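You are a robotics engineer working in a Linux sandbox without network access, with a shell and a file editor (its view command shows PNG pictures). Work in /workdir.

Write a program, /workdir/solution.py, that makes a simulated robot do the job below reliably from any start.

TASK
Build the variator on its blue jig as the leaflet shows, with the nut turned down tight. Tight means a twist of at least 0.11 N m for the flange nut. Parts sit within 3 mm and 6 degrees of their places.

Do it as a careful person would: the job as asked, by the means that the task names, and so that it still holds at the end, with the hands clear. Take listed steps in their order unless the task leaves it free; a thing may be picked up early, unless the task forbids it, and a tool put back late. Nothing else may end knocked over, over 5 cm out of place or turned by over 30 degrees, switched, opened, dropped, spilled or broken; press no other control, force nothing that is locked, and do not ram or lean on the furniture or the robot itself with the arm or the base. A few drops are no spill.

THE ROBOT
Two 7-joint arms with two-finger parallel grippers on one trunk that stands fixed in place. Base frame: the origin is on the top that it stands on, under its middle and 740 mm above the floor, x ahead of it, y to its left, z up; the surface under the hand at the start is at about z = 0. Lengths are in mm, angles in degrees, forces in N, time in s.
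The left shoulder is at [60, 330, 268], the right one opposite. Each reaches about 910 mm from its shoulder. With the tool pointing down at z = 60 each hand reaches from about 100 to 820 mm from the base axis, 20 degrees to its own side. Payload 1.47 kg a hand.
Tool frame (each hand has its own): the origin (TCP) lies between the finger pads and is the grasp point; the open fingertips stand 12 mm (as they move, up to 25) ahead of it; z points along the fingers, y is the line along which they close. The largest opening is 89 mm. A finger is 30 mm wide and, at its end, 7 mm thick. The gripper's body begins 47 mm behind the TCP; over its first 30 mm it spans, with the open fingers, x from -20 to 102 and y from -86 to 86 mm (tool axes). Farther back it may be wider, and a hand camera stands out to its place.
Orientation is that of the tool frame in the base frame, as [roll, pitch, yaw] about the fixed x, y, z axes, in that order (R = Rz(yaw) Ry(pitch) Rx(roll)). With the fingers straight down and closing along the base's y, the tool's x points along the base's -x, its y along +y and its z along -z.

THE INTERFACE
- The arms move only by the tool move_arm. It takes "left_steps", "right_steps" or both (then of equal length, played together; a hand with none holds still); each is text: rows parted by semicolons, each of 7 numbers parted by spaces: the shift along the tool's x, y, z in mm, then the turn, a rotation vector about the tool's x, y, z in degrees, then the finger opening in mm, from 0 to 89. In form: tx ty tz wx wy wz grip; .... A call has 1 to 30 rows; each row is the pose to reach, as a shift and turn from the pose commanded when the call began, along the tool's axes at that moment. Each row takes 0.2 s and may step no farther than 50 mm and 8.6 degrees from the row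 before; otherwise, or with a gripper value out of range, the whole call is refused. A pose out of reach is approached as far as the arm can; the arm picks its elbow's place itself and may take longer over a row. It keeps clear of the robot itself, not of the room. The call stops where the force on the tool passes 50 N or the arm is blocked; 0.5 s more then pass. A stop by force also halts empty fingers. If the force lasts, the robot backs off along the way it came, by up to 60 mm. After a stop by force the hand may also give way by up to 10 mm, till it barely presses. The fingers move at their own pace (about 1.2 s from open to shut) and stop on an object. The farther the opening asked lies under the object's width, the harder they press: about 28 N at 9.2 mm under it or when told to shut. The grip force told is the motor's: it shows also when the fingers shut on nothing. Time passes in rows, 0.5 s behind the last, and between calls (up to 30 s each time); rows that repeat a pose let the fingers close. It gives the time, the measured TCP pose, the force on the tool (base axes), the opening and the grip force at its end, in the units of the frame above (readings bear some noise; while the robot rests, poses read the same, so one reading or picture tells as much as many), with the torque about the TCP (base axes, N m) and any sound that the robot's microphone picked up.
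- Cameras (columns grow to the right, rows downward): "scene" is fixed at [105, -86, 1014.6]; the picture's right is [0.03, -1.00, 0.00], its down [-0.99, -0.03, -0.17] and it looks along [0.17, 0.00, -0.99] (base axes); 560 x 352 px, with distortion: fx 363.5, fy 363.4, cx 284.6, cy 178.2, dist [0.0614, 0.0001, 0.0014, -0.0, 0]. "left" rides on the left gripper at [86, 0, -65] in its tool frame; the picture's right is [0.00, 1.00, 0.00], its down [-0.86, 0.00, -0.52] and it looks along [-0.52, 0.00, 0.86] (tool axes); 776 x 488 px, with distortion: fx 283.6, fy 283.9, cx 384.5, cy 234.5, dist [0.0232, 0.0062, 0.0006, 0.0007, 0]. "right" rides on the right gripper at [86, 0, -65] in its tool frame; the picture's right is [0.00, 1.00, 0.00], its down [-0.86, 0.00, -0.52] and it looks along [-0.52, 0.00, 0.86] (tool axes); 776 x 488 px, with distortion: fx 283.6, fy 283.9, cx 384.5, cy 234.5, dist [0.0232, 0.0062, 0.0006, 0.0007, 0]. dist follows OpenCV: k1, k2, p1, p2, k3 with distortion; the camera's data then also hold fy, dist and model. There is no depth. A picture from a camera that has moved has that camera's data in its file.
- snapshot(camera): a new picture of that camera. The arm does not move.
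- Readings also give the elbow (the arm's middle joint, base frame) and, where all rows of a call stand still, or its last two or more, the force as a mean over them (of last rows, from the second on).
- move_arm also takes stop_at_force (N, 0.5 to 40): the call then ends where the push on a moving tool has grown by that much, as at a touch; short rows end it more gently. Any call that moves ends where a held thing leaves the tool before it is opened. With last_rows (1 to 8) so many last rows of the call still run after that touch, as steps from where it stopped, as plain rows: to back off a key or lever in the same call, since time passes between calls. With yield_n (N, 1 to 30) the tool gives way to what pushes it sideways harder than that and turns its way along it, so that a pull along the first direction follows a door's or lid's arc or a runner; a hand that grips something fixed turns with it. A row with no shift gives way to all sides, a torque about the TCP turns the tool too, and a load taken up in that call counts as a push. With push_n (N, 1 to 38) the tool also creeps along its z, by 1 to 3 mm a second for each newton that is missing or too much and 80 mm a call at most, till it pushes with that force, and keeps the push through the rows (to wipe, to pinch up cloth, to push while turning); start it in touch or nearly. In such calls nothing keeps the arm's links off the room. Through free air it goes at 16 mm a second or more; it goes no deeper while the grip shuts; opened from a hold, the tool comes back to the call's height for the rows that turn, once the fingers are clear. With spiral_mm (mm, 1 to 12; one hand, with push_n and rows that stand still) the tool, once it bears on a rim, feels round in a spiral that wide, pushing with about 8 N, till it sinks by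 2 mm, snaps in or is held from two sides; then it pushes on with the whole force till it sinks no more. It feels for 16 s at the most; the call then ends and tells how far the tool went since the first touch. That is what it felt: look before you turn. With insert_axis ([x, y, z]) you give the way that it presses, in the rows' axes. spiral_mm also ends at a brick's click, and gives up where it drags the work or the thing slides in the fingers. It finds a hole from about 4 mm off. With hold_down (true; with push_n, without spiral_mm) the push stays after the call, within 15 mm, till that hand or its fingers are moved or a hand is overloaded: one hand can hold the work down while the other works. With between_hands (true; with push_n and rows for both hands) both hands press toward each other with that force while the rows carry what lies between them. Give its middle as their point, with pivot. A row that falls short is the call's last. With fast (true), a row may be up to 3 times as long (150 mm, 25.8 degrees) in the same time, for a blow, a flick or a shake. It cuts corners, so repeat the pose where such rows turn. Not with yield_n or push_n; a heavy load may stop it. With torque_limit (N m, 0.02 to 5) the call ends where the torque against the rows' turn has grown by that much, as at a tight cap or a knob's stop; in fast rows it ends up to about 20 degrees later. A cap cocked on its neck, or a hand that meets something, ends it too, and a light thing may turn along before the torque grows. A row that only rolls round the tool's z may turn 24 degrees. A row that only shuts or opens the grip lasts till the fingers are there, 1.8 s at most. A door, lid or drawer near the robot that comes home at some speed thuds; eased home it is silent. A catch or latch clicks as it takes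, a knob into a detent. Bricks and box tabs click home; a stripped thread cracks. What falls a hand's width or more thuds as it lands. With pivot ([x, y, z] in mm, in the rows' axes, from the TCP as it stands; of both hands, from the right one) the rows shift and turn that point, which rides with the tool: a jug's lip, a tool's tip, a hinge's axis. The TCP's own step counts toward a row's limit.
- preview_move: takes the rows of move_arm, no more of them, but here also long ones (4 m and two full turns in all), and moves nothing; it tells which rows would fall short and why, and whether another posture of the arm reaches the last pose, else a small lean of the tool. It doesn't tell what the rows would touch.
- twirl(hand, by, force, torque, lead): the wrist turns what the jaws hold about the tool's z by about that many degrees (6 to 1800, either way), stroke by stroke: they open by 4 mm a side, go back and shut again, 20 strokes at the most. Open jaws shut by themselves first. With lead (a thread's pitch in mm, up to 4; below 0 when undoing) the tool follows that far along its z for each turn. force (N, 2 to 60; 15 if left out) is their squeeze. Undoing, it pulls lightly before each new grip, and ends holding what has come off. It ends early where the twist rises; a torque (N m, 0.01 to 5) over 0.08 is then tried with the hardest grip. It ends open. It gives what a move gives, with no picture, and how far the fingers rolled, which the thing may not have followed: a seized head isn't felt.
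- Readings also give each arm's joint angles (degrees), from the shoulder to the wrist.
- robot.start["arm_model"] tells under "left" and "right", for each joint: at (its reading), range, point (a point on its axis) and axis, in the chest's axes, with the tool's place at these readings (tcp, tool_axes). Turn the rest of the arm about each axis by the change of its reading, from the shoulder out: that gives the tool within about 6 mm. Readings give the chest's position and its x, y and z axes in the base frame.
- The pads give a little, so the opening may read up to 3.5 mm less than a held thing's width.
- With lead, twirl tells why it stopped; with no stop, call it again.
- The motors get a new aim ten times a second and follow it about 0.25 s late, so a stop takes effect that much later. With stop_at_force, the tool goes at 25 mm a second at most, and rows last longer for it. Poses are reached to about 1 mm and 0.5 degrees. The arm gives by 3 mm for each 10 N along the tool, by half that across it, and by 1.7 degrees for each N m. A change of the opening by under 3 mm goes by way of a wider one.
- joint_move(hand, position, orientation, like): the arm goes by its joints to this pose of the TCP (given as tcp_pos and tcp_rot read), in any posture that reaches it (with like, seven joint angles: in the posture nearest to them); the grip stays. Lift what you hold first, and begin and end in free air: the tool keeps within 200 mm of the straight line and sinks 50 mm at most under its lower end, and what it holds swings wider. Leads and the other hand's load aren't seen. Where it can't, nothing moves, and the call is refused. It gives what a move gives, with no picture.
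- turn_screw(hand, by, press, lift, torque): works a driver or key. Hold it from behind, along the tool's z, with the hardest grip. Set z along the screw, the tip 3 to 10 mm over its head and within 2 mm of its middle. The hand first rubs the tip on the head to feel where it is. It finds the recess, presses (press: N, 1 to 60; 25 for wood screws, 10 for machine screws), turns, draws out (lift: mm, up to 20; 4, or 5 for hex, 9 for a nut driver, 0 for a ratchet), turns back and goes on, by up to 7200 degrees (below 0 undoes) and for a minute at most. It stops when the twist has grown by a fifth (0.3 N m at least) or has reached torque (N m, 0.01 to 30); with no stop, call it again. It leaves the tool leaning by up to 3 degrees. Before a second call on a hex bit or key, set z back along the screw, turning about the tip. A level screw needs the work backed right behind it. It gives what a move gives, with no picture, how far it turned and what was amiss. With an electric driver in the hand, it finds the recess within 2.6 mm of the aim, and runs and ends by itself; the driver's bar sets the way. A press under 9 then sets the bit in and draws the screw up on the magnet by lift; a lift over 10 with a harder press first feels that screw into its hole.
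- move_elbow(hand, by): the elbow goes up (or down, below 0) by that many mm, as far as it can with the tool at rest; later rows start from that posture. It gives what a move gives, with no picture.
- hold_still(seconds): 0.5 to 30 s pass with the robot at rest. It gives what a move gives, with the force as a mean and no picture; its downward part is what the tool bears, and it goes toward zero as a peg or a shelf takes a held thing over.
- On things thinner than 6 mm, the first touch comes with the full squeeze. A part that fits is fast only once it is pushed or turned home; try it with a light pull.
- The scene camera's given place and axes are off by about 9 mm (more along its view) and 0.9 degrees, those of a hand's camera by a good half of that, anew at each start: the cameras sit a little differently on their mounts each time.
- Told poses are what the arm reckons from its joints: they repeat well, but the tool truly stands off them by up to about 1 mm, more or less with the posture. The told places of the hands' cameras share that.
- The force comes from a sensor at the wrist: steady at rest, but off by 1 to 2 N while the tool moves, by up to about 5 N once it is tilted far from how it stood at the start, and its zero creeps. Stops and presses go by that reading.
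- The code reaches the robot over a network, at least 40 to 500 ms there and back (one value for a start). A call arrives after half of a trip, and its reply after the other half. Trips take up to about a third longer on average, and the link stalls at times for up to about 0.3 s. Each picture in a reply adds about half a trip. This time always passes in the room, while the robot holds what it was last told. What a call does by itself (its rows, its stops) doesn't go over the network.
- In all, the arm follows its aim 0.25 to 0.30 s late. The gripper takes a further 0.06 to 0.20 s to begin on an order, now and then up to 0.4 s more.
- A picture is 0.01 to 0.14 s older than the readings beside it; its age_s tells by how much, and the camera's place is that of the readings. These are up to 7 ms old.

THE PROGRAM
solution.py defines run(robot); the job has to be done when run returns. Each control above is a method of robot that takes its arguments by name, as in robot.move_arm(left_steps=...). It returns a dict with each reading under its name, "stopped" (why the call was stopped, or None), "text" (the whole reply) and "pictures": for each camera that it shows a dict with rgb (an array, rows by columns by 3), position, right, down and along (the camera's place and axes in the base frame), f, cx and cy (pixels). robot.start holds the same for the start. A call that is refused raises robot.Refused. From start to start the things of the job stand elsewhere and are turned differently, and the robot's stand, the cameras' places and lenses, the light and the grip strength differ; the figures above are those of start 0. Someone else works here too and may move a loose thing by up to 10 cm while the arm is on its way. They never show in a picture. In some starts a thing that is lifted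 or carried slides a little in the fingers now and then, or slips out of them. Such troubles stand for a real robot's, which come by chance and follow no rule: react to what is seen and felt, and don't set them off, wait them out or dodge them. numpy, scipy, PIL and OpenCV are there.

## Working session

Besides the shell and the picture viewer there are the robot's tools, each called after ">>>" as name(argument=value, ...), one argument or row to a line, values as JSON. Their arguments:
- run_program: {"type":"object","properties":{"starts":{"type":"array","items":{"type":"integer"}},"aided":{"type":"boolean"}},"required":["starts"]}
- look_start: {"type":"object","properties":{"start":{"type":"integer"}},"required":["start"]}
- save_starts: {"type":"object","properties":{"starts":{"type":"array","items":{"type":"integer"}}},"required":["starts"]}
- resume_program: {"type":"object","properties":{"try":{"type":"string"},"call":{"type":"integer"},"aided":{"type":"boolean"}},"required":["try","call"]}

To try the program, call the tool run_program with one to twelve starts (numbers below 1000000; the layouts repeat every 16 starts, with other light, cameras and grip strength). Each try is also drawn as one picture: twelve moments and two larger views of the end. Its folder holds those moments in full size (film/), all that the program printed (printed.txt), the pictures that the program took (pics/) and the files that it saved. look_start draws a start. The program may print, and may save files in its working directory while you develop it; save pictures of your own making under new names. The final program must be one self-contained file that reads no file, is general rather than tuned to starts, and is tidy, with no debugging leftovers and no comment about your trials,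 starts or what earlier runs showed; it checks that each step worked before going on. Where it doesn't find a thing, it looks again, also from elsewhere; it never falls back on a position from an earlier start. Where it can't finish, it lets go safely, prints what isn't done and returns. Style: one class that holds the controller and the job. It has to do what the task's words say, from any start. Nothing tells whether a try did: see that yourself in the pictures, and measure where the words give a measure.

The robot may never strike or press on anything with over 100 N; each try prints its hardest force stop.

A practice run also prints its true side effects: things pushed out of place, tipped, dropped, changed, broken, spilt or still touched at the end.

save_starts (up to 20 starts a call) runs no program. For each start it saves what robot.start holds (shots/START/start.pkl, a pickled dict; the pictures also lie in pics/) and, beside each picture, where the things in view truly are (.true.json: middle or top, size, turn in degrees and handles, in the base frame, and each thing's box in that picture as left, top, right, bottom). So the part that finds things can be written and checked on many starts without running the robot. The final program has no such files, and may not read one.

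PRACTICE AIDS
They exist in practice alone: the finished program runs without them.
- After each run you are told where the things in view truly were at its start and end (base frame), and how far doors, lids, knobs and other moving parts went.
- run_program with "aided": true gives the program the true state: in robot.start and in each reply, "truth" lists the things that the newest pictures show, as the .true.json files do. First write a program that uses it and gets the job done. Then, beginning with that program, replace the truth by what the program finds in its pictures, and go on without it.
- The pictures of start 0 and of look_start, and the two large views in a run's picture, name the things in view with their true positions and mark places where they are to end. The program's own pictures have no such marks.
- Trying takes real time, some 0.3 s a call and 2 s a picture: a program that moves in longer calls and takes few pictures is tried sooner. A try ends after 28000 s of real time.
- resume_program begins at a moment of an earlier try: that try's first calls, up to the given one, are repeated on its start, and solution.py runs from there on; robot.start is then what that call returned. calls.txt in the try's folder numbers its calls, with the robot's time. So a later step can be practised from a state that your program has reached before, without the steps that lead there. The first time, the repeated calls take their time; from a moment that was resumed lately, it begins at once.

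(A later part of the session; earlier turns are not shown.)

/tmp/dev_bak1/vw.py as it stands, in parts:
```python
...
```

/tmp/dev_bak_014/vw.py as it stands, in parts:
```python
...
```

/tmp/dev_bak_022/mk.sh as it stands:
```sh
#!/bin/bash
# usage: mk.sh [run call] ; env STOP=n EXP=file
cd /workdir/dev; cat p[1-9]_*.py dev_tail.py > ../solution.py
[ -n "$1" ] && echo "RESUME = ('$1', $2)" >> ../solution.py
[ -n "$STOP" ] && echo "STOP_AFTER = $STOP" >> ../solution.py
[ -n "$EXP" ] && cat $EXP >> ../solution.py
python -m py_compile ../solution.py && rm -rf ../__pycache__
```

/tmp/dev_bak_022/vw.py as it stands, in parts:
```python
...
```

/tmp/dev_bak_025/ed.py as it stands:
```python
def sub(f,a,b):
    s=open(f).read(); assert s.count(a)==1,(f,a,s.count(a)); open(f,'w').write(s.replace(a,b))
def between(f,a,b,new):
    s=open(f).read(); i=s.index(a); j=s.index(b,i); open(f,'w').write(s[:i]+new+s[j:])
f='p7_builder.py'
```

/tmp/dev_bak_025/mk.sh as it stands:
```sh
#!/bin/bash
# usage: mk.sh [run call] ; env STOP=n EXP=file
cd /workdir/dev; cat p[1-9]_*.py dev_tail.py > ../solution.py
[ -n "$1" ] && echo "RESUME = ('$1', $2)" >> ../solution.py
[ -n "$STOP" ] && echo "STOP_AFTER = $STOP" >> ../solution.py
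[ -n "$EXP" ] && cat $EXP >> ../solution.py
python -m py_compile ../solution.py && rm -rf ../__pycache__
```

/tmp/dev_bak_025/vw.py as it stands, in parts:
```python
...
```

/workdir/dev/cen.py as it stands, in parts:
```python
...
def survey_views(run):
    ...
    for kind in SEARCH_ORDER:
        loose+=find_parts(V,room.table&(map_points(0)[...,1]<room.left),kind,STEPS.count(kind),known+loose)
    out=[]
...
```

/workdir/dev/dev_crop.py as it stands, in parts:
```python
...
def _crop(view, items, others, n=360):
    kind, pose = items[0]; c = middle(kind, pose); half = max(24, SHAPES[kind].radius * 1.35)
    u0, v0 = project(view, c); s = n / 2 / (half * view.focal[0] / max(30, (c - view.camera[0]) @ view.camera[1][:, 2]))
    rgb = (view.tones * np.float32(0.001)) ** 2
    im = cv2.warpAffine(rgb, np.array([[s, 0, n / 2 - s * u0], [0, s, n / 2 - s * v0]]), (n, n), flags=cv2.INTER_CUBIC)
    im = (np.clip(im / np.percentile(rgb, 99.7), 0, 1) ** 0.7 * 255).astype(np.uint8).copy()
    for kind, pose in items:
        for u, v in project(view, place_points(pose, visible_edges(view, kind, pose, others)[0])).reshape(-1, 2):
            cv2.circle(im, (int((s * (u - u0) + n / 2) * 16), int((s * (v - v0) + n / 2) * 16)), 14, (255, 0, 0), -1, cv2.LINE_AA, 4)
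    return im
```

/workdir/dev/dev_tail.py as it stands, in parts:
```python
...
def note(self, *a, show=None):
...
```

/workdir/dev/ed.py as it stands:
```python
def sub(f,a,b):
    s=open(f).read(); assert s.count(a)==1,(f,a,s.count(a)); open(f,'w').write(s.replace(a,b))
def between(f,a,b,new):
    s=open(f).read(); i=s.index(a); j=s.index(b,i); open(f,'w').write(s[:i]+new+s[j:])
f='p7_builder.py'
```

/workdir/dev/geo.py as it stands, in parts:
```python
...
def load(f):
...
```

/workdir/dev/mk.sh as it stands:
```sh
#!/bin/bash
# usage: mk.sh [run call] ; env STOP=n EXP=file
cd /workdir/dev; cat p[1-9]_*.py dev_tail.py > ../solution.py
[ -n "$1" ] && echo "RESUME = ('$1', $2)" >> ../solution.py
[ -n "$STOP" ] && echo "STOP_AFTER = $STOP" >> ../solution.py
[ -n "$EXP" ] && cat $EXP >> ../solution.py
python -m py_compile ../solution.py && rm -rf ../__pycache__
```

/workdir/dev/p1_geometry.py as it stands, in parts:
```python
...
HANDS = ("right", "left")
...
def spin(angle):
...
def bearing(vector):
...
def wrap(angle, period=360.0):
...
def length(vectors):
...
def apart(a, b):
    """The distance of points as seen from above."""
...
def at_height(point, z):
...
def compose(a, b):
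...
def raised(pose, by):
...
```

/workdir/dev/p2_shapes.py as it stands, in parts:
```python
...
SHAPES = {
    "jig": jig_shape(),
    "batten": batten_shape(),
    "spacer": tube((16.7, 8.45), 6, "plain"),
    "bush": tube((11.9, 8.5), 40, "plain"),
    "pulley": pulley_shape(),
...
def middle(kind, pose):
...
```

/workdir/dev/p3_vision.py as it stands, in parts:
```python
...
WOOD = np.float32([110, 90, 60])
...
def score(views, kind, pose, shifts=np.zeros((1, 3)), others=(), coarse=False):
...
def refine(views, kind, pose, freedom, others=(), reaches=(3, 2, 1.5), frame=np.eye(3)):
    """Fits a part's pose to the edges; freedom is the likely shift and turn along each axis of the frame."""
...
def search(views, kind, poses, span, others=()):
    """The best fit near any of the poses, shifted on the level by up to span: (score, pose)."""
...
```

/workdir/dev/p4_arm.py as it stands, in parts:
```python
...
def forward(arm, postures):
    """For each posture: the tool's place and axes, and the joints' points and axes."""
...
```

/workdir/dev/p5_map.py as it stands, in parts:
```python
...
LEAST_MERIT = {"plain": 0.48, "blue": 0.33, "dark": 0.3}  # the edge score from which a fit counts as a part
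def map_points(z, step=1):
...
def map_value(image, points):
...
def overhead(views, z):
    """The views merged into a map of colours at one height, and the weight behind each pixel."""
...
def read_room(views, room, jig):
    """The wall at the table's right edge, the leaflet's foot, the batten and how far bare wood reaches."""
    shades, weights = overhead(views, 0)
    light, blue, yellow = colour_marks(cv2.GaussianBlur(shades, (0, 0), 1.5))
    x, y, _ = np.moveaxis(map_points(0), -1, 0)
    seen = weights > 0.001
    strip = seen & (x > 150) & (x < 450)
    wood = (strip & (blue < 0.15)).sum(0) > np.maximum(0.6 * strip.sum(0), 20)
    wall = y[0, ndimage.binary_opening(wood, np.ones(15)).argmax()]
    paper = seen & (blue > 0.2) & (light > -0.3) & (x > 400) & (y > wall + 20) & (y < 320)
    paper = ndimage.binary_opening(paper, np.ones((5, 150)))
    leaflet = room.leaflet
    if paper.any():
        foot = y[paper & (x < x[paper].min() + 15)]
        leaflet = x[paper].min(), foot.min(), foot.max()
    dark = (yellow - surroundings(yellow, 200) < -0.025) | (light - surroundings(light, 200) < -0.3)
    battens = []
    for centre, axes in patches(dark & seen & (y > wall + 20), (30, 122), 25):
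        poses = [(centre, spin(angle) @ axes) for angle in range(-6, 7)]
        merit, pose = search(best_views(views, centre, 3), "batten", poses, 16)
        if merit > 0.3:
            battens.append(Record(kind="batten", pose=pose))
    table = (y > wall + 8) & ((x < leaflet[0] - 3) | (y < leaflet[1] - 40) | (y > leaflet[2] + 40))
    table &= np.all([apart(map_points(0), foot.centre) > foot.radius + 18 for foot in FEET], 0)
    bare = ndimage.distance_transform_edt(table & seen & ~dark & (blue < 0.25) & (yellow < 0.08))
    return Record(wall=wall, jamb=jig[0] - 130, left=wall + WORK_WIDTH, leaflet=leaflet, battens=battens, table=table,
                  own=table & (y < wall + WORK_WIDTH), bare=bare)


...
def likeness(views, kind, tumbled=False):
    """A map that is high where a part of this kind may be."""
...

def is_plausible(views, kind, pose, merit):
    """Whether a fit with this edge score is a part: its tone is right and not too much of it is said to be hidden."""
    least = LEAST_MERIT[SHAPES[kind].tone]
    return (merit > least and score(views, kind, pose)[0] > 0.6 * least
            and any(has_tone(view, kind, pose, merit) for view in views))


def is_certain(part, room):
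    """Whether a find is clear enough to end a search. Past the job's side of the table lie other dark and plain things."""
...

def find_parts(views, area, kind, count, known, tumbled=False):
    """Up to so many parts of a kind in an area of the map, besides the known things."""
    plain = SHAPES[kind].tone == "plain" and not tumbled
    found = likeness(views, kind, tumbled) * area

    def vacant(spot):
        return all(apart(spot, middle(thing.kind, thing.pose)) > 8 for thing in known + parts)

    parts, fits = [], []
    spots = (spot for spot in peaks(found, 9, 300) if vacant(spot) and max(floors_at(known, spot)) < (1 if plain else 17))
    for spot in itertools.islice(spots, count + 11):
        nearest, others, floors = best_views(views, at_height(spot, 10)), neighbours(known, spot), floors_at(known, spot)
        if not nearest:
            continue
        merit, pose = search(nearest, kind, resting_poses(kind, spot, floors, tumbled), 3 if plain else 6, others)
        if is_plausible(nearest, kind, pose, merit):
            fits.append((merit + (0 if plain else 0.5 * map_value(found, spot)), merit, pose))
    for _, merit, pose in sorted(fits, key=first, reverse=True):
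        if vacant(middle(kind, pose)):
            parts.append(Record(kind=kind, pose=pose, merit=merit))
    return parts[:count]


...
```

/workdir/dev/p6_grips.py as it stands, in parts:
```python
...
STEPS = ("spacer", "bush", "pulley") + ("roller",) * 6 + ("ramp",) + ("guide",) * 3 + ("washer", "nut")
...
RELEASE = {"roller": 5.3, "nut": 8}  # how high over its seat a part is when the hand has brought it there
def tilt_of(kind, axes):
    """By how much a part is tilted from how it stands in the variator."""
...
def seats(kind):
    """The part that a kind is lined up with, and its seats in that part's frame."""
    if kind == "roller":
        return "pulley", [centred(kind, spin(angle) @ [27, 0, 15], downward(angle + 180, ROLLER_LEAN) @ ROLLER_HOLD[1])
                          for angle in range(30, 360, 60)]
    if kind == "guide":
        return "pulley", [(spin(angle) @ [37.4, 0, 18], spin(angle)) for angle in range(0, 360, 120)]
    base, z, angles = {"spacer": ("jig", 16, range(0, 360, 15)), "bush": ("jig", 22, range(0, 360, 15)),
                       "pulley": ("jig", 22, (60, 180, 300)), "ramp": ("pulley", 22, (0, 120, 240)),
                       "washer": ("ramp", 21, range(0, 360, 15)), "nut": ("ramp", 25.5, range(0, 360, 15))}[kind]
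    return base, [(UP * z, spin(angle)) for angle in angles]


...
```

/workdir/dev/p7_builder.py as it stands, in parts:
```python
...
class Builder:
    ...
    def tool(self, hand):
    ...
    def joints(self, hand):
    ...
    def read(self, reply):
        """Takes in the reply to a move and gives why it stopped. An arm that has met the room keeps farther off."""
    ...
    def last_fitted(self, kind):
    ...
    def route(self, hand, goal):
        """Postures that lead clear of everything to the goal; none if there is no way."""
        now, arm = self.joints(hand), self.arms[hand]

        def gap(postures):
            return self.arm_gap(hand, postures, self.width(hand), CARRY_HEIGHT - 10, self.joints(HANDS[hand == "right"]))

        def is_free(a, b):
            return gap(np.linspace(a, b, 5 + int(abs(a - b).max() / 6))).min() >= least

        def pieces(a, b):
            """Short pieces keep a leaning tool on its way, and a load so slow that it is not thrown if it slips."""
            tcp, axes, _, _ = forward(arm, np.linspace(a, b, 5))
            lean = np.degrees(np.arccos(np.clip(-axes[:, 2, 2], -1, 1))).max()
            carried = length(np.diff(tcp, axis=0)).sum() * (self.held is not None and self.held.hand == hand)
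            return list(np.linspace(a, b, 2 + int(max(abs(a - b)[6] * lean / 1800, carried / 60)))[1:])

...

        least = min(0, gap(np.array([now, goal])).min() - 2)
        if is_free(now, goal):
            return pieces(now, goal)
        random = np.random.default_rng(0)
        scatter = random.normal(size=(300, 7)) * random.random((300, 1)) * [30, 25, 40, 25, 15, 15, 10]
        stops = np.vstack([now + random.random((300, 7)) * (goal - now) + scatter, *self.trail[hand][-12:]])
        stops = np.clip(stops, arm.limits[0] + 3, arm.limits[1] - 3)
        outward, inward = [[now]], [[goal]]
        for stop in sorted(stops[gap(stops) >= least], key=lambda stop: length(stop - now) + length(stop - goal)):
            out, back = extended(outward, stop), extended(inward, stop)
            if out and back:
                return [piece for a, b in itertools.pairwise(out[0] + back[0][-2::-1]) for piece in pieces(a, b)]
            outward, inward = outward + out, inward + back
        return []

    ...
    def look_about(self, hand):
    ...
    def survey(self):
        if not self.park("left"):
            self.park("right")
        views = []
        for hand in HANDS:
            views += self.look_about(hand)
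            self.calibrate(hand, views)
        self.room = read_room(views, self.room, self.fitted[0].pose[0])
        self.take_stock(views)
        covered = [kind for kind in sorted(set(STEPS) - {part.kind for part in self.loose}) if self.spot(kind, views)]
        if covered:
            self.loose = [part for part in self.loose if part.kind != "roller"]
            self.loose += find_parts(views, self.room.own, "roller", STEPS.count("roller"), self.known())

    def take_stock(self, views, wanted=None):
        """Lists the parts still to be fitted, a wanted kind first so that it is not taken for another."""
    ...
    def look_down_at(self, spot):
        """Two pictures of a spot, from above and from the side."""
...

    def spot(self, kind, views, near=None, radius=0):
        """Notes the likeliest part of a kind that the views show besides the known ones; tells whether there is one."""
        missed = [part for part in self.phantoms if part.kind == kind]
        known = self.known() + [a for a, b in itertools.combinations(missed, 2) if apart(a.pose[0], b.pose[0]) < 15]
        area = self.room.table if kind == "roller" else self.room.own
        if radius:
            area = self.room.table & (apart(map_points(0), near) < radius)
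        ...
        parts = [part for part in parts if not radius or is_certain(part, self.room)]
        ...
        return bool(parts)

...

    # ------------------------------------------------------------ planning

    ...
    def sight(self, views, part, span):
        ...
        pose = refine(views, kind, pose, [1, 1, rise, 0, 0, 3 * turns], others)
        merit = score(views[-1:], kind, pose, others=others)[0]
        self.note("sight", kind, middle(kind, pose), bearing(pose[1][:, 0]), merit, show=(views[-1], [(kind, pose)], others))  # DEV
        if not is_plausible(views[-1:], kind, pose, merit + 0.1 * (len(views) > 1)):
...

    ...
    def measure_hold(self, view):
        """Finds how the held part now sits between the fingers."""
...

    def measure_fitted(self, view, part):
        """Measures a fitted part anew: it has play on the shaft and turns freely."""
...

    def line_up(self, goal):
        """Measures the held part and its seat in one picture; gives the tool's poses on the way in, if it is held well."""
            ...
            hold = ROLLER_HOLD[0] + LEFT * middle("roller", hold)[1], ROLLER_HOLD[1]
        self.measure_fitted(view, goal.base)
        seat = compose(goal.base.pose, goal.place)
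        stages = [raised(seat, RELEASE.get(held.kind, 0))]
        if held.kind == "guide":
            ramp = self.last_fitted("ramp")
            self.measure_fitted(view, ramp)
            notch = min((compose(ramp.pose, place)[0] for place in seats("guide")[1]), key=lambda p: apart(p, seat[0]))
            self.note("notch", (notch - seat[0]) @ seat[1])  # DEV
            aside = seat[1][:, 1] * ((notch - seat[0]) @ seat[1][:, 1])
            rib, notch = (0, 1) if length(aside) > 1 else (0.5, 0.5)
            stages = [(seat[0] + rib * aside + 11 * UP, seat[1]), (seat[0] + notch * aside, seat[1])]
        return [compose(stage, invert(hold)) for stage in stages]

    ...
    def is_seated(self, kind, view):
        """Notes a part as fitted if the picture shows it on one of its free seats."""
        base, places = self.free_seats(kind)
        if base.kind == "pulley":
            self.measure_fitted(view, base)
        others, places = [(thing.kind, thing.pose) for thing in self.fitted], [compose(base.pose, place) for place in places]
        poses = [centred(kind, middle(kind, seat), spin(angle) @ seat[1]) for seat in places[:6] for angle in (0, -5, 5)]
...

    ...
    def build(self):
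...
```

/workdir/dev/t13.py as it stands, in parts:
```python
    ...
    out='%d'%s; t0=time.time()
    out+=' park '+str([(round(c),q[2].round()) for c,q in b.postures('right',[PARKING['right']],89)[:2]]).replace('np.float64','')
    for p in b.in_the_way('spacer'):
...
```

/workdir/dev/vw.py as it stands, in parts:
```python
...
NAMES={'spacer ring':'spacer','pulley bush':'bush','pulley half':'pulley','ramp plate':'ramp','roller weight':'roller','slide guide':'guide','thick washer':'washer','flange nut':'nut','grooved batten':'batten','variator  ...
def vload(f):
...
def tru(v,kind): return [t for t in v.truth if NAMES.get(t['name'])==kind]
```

View /workdir/dev/a.png

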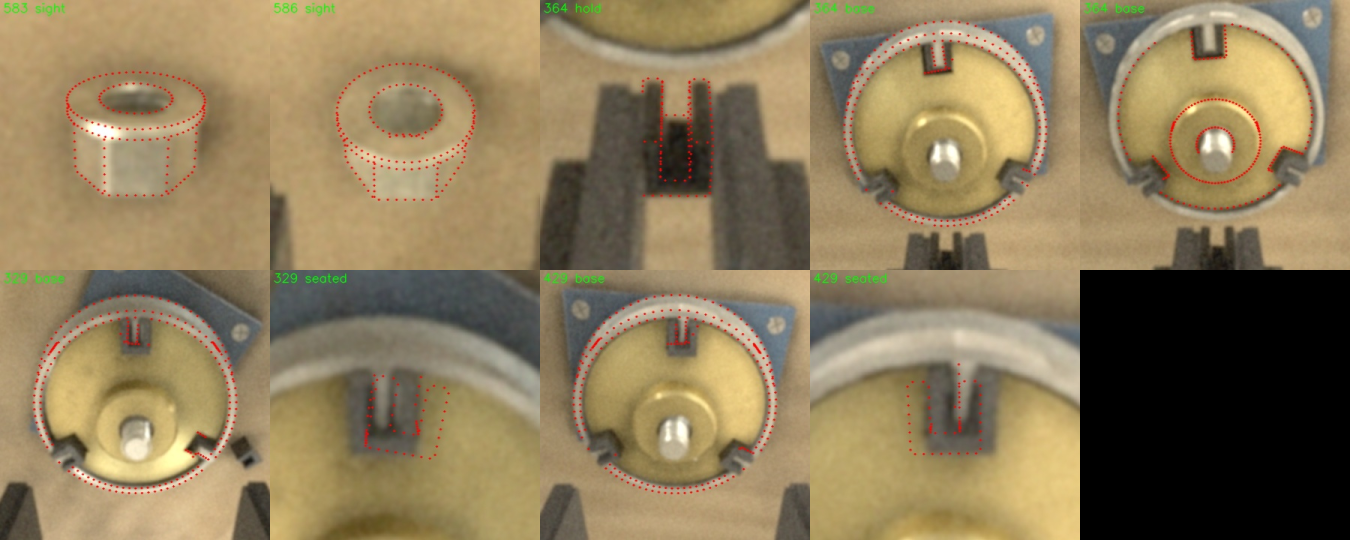

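```bash
cd /workdir/dev && python - <<'E'
from ed import *
between(f,'    def measure_fitted','    def line_up','''    def measure_fitted(self, view, part, span=15):
        """Measures a fitted part anew: it has play on the shaft and may have turned by up to span."""
        kind, others = part.kind, [(thing.kind, thing.pose) for thing in self.fitted if thing is not part]
        if self.held:
            others.append((self.held.kind, compose(view.tool, self.held.hold)))
        _, (place, _) = search([view], kind, [part.pose], 2.5, others)
        pose = max(((place, spin(angle) @ part.pose[1]) for angle in np.arange(-span, span + 0.1, 0.75)),
                   key=lambda pose: score([view], kind, pose, others=others)[0])
        before = part.pose  # DEV
        part.pose = refine([view], kind, pose, [1, 1, 0.5, 0, 0, min(1, span / 5)], others, (2, 1.5))
        self.note("base", part.kind, part.pose[0], part.pose[0] - before[0], bearing(part.pose[1][:, 0]), score([view], part.kind, part.pose, others=others)[0], show=(view, [(part.kind, part.pose)], others))  # DEV

    def measure_guide_seats(self, view, locked):
        """Measures the ramp plate and the pulley. A guide locks the two, and the plate's turn shows more clearly."""
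        ramp, pulley = self.last_fitted("ramp"), self.last_fitted("pulley")
        self.measure_fitted(view, ramp)
        offset = wrap(bearing(ramp.pose[1][:, 0]) - bearing(pulley.pose[1][:, 0]), 120)
        pulley.pose = pulley.pose[0], spin(offset) @ pulley.pose[1]
        self.measure_fitted(view, pulley, 1.5 if locked else 9)

''')
between(f,'        self.measure_fitted(view, goal.base)','''            notch = min(''','''        if held.kind == "guide":
            self.measure_guide_seats(view, locked=self.fitted[-1].kind == "guide")
        else:
            self.measure_fitted(view, goal.base)
        seat = compose(goal.base.pose, goal.place)
        stages = [raised(seat, RELEASE.get(held.kind, 0))]
        if held.kind == "guide":
            ramp = self.last_fitted("ramp")
''')
sub(f,'''        if base.kind == "pulley":
            self.measure_fitted(view, base)
        others, places''','''        if kind == "guide":
            self.measure_guide_seats(view, locked=True)
        elif base.kind == "pulley":
            self.measure_fitted(view, base)
        others, places''')
E
cat > t50.py <<'E'
from vw import *
import re,copy
Builder.note=lambda s,*a,**k:None
R=[];S=[]
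for run in sorted(glob.glob('/workdir/runs/03[34]_*')+glob.glob('/workdir/runs/027_*'))[int(sys.argv[1])::2]:
    L=open(run+'/log.txt').read().split('\n')
    for i,l in enumerate(L):
        if ' notch ' in l or ' seated guide' in l:
            n=int(l.split()[0]); v=vload(run+'/v_%04d.pk'%n); T={NAMES.get(t['name']):t for t in v.truth}
            if 'pulley' not in T: continue
            b=Builder.__new__(Builder); b.fitted=v.fitted; b.held=v.held; g=sum(t.kind=='guide' for t in b.fitted)
            if 'notch' in l:
                b.measure_hold(v); b.measure_guide_seats(v,g>0)
                e=[wrap(bearing(b.last_fitted(k).pose[1][:,0])-T[k]['yaw']-30,60) for k in ('pulley','ramp')]; R.append([g,*e])
                if abs(e[0])>1.6: print(run[-11:],n,g,np.round(e,1))
            else:
                ok=b.is_seated('guide',v); p=b.fitted[-1].pose; d=min(apart(t['centre'],p[0]) for t in tru(v,'guide'))
                S.append([ok,d if ok else 0])
                if not ok or d>2: print(run[-11:],n,'seated',ok,'%.1f'%d)
R=np.array(R); print([ (R[R[:,0]==g][:,1:].std(0).round(2)) for g in range(3)],np.mean(S,0),len(S))
E
cat > t51.py <<'E'
from vw import *
run='/workdir/runs/034_start65'; st=pickle.load(open(max(glob.glob(run+'/state_*'),key=lambda f:int(f.split('_')[-1][:-3])),'rb')); room=st['room']; known=st['fitted']+room.battens
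F=sorted(glob.glob(run+'/v_*.pk')); LEAST_MERIT['plain']=0.2
for lo,hi in ((603,607),(603,631),(632,656),(549,555)):
    V=[vload(f) for f in F if lo<=int(f[-7:-3])<=hi]
    for tumbled in (True,):
        print(lo,hi,len(V),[(middle('nut',p.pose).round(),p.pose[1][2,2].round(1),round(p.merit,2),round(float(map_value(room.bare,p.pose[0])))) for p in find_parts(V,room.table&(map_points(0)[...,1]<room.left),'nut',5,known,tumbled)])
E
export OMP_NUM_THREADS=1; (python t50.py 0 >o0.txt 2>&1 & python t50.py 1 >o1.txt 2>&1; wait); cat o0.txt o1.txt; python t51.py | sed 's/np.float64//g;s/array//g;s/np.float32//g'
```

```text
027_start51 367 0 [-1.7  0.7]
[array([0.84, 0.34]), array([0.56, 0.36]), array([0.63, 0.36])] [1.   0.95] 33
027_start46 374 seated True 2.4
027_start46 402 seated True 2.1
[array([0.66, 0.37]), array([0.81, 0.29]), array([0.74, 0.4 ])] [1.   1.04] 37
603 607 2 [(([313.,  -5.,  11.]), (-0.2), (0.41), 69), (([ 260., -177.,   18.]), (-0.2), (0.45), 0), (([266., -91.,  14.]), (1.0), (0.28), 0), (([335., -93.,  14.]), (1.0), (0.23), 0), (([ 328., -195.,   18.]), (-0.2), (0.24), 0)]
603 631 10 [(([313.,  -5.,  11.]), (-0.2), (0.41), 69), (([ 338., -196.,   13.]), (-1.0), (0.34), 0), (([267., -91.,  14.]), (1.0), (0.29), 0), (([ 339., -398.,   24.]), (-0.2), (0.24), 0), (([336., -93.,  14.]), (1.0), (0.24), 0)]
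632 656 8 [(([312.,  -6.,  11.]), (-0.2), (0.36), 69), (([267., -94.,  18.]), (-0.2), (0.43), 0), (([ 343., -106.,   18.]), (-0.2), (0.38), 1), (([ 338., -196.,   14.]), (-1.0), (0.35), 0), (([334., -93.,  18.]), (-0.2), (0.27), 0)]
549 555 2 [(([690., 196.,  11.]), (-0.2), (0.59), 63), (([500.,  33.,  11.]), (-0.2), (0.5), 44), (([279., -95.,  14.]), (-1.0), (0.35), 0), (([666., 193.,  11.]), (-0.2), (0.43), 73), (([685., 217.,  11.]), (-0.2), (0.4), 44)]
```

```bash
cd /workdir/dev && cat > t52.py <<'E'
from vw import *
from cen import survey_views
ims=[]
for run in ('034_start65','034_start71','034_start70'):
    V,st=survey_views('/workdir/runs/'+run); room=st['room']
    sh,w=overhead(V,0); im=(np.clip(sh*WOOD/170,0,1)**0.8*255).astype(np.uint8)
    e=cv2.Canny(np.uint8(room.table&(map_points(0)[...,1]<room.left))*255,50,100); im[cv2.dilate(e,None)>0]=(255,0,0)
    ims.append(cv2.resize(im[::-1,::-1],None,fx=.55,fy=.55,interpolation=cv2.INTER_AREA)); print(room.leaflet,room.wall)
ims.append(np.zeros_like(ims[0]))
cv2.imwrite('a.png',np.vstack([np.hstack(ims[:2]),np.hstack(ims[2:])])[:,:,::-1])
E
python t52.py
```

```text
(np.float32(545.0), np.float32(-354.0), np.float32(66.0)) -640.0
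(np.float32(493.0), np.float32(-205.0), np.float32(223.0)) -491.0
(np.float32(499.0), np.float32(-303.0), np.float32(123.0)) -591.0
```

View /workdir/dev/a.png

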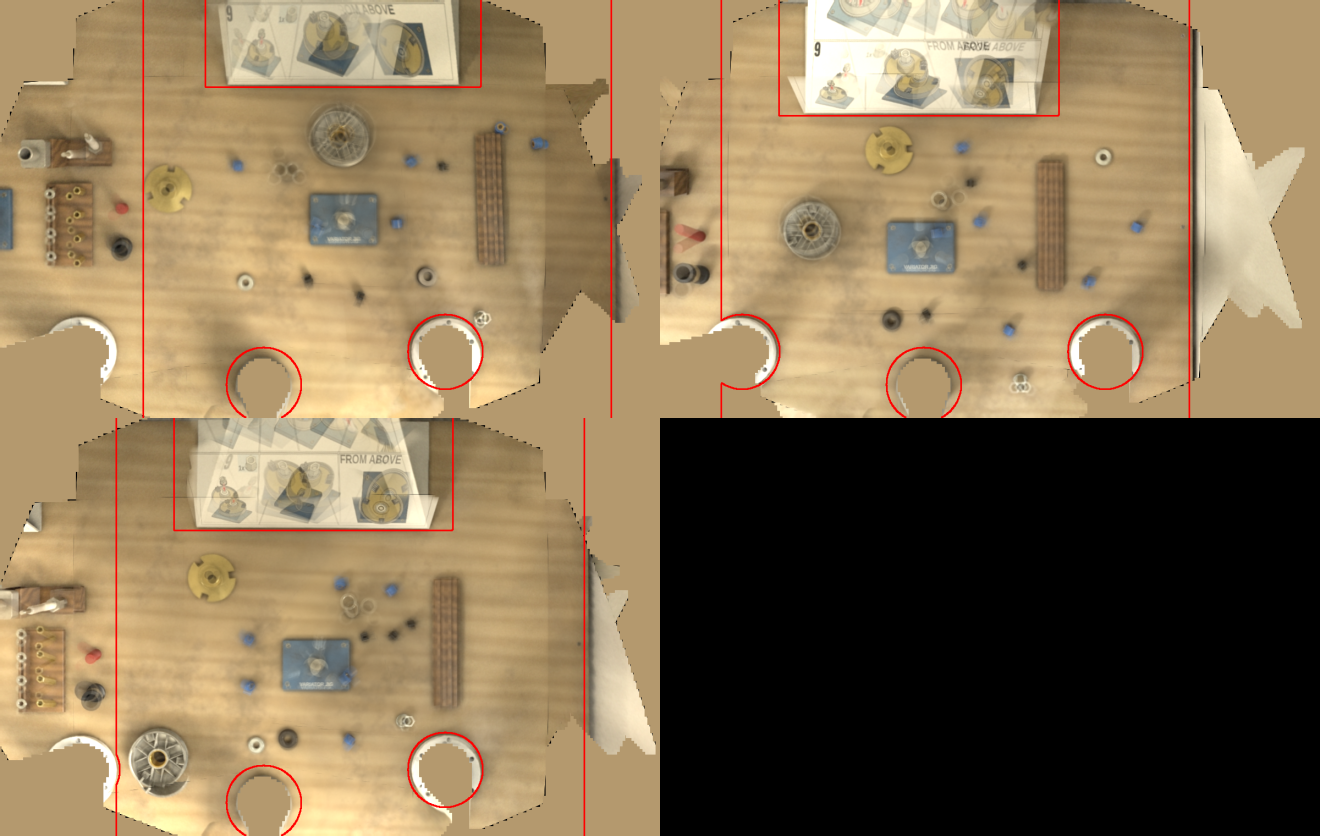

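```bash
cd /workdir/dev && python - <<'E'
from ed import *
m='p5_map.py'
sub(m,'''    table = (y > wall + 8) & ((x < leaflet[0] - 3) | (y < leaflet[1] - 40) | (y > leaflet[2] + 40))''',
'''    table = (y > wall + 8) & (x < leaflet[0] + np.where((y < leaflet[1] - 40) | (y > leaflet[2] + 40), 80, -3))''')
sub(m,'''def is_plausible(''','''def credit(room, kind, pose):
    """An allowance on the edge score of a bright part that lies on bare wood, which its sides mirror."""
    return 0.14 * (SHAPES[kind].tone == "plain" and abs(pose[1][2, 2]) < 0.9 and map_value(room.bare, pose[0]) > 12)


def is_plausible(''')
sub(m,'''def find_parts(views, area, kind, count, known, tumbled=False):
    """Up to so many parts of a kind in an area of the map, besides the known things."""
    plain = SHAPES[kind].tone == "plain" and not tumbled
    found = likeness(views, kind, tumbled) * area
''','''def find_parts(views, room, kind, count, known, area=None, tumbled=False):
    """Up to so many parts of a kind besides the known things, on the job's side of the table or in another area."""
    plain = SHAPES[kind].tone == "plain" and not tumbled
    found = likeness(views, kind, tumbled) * (room.own if area is None else room.table & area)
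''')
sub(m,'''        if is_plausible(nearest, kind, pose, merit):''','''        merit += credit(room, kind, pose)
        if is_plausible(nearest, kind, pose, merit):''')
s=open(f).read().replace('find_parts(views, self.room.own,','find_parts(views, self.room,'); open(f,'w').write(s)
sub(f,'''        merit = score(views[-1:], kind, pose, others=others)[0]
''','''        merit = score(views[-1:], kind, pose, others=others)[0] + credit(self.room, kind, pose)
''')
between(f,'    def spot(self','    # ------------------------------------------------------------ planning','''    def spot(self, kind, views, area=None, only_certain=True):
        """Notes the likeliest part of a kind that the views show besides the known ones; tells whether there is one."""
        missed = [part for part in self.phantoms if part.kind == kind]
        known = self.known() + [a for a, b in itertools.combinations(missed, 2) if apart(a.pose[0], b.pose[0]) < 15]
        parts = [part for tumbled in (False, True) if views
                 for part in find_parts(views, self.room, kind, 1, known, area, tumbled)]
        self.note("SEEK", kind, len(views), *[x for p in parts for x in (middle(kind, p.pose), p.pose[1][:, 2], p.merit)])  # DEV
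        parts = [part for part in parts if is_certain(part, self.room) or not only_certain]
        self.loose += sorted(parts, key=lambda part: part.merit + 0.05 * (tilt_of(kind, part.pose[1]) < 20))[-1:]
        return bool(parts)

    def seek(self, kind, near=None, views=(), maybe_seated=False):
        """Looks for a part that is not where it was: round a spot, on its seat, all over the table and in its corners."""
        views, room = list(views), self.room
        if near is not None:
            distance = apart(map_points(0), near)
            if self.spot(kind, views, distance < 120):
                return True
            views += self.look_down_at(near)
            if self.spot(kind, views, distance < 200):
                return True
        if maybe_seated and kind == STEPS[len(self.fitted) - 1] and kind not in ("guide", "nut"):
            if any(self.is_seated(kind, view) for view in self.look_down_at(self.fitted[0].pose[0])):
                return True
        area = room.table if kind == "roller" else room.own
        views += [view for hand in HANDS for view in self.look_about(hand)]
        if self.spot(kind, views, area):
            return True
        front = room.leaflet[0] - 30
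        for corner in ((front, room.left - 80), (50, 165), (50, -165), (200, room.wall + 100), (front, room.wall + 100)):
            views += self.look_down_at(at_height(corner, 0))
        return self.spot(kind, views, area, only_certain=False) or (bool(views) and self.take_stock(views, kind))

''')
sub(f,'''        covered = [kind for kind in sorted(set(STEPS) - {part.kind for part in self.loose}) if self.spot(kind, views)]
        if covered:''','''        missing = sorted(set(STEPS) - {part.kind for part in self.loose})
        if [kind for kind in missing if self.spot(kind, views, only_certain=False)]:  # rollers may lie on these''')
sub(f,'''            carried = length(np.diff(tcp, axis=0)).sum() * (self.held is not None and self.held.hand == hand)
''','''            carried = length(np.diff(tcp, axis=0)).sum() * loaded
''')
sub(f,'''        now, arm = self.joints(hand), self.arms[hand]

        def gap''','''        now, arm, loaded = self.joints(hand), self.arms[hand], self.held is not None and self.held.hand == hand

        def gap''')
sub(f,'''        outward, inward = [[now]], [[goal]]
        for stop in sorted(stops[gap(stops) >= least], key=lambda stop: length(stop - now) + length(stop - goal)):
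''','''        costs = length(stops - now) + length(stops - goal) + loaded * forward(arm, stops)[0][:, 2] / 2
        outward, inward = [[now]], [[goal]]
        for _, stop in sorted(itertools.compress(zip(costs, stops), gap(stops) >= least), key=first):
''')
sub('cen.py','find_parts(V,room.table&(map_points(0)[...,1]<room.left),kind','find_parts(V,room,kind')
sub('cen.py',"room=st['room'];","room=st['room']; room.own=room.table&(map_points(0)[...,1]<room.left);")
E
grep -n "SEEK\|checkpoint 14" ../runs/034_start65/log.txt | tail -9 | cut -c1-60; ls ../runs/034_start65/state_* | tail -20 | tr '\n' ' '
cat > x6.py <<'E'
def EXPERIMENT(b):
    b.loose=[]; b.held=None; b.phantoms=[]; b.seek('nut',b.tool('left')[0]); b.build()
E
EXP=x6.py ./mk.sh 034_start65 $(grep "checkpoint 14" ../runs/034_start65/log.txt | cut -d' ' -f1),602
```

```text
406:369 584s SEEK ramp 2 [324.17 -32.10 10.50] [0.00 0.00 1.
583:509 800s checkpoint 14
626:549 855s SEEK nut 0
631:555 864s SEEK nut 2 [499.87 32.56 11.00] [0.51 -0.83 -0.
647:578 910s SEEK nut 10 [499.86 32.54 11.00] [0.51 -0.83 -0
673:602 964s SEEK nut 0
677:607 970s SEEK nut 2
694:631 1023s SEEK nut 10
712:656 1078s SEEK nut 8
../runs/034_start65/state_112.pk ../runs/034_start65/state_135.pk ../runs/034_start65/state_158.pk ../runs/034_start65/state_186.pk ../runs/034_start65/state_212.pk ../runs/034_start65/state_234.pk ../runs/034_start65/state_260.pk ../runs/034_start65/state_287.pk ../runs/034_start65/state_346.pk ../runs/034_start65/state_38.pk ../runs/034_start65/state_390.pk ../runs/034_start65/state_415.pk ../runs/034_start65/state_441.pk ../runs/034_start65/state_486.pk ../runs/034_start65/state_509.pk 
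```

>>> resume_program(
  try="034_start65",
  call=602,
  aided=true,
)

```text
start 65: the program ran to its end; ended at 1222 s after 66 calls; force stops 0; side effects: none; picture: runs/035_start65/film.png
truly, at the start (base frame, mm): pulley bush middle [383.0, -44.0, 20.0], turned 125.0 degrees; pulley half middle [444.0, -141.0, 17.0], turned -161.0 degrees; ramp plate middle [355.0, 173.0, 11.0], turned 81.0 degrees; roller weight middle [436.0, -493.0, 9.0], turned 13.0 degrees; roller weight middle [406.0, -266.0, 9.0], turned 134.0 degrees; roller weight middle [462.0, -428.0, 7.0], turned -120.0 degrees; roller weight middle [295.0, -241.0, 9.0], turned 97.0 degrees; roller weight middle [397.0, 47.0, 9.0], turned 178.0 degrees; slide guide middle [396.0, -324.0, 9.0], turned -90.0 degrees; thick washer middle [186.0, 32.0, 2.0], turned 110.0 degrees; variator leaflet middle [639.0, -145.0, 133.0], turned -90.0 degrees; grooved batten middle [337.0, -410.0, 7.0], turned -88.0 degrees; short spark plug middle [420.0, 295.0, 45.0], turned -90.0 degrees; plug cap middle [320.0, 255.0, 18.0], turned -90.0 degrees; plug holder middle [420.0, 336.0, 17.0], turned -90.0 degrees
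truly, at the end (base frame, mm): pulley bush middle [300.0, -145.0, 42.0], turned 121.0 degrees; pulley half middle [300.0, -145.0, 38.0], turned 144.0 degrees; ramp plate middle [299.0, -144.0, 54.0], turned 23.0 degrees; roller weight middle [324.0, -135.0, 37.0], turned -157.0 degrees; roller weight middle [277.0, -156.0, 37.0], turned 24.0 degrees; roller weight middle [280.0, -129.0, 37.0], turned -35.0 degrees; slide guide middle [322.0, -115.0, 49.0], turned 53.0 degrees; slide guide middle [263.0, -141.0, 49.0], turned 174.0 degrees; slide guide middle [315.0, -179.0, 49.0], turned -66.0 degrees; thick washer middle [300.0, -145.0, 67.0], turned 125.0 degrees; flange nut middle [300.0, -145.0, 75.0], turned -166.0 degrees; reed valve middle [420.0, 375.0, 31.0], turned -90.0 degrees; sleeve nut middle [350.0, 328.0, 18.0], turned -39.0 degrees; sleeve nut middle [310.0, 328.0, 18.0], turned -56.0 degrees; head washer middle [270.0, 374.0, 15.0], turned -90.0 degrees; short spark plug middle [420.0, 295.0, 45.0], turned -90.0 degrees
602 963s SEEK nut 0
607 970s SEEK nut 2 [231.26 92.30 11.00] [0.60 -0.77 -0.24] 0.69
The variator is built and its nut is tight.
fitted 15 t 1222.3 calls 668 MB 224
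```

```bash
cd /workdir/dev && ./mk.sh && python dry.py 1 12 2>&1 | grep -i "stop\|built\|error\|Trace" | cut -c1-200
```

```text
1 The variator is built and its nut is tight.
12 The variator is built and its nut is tight.
```

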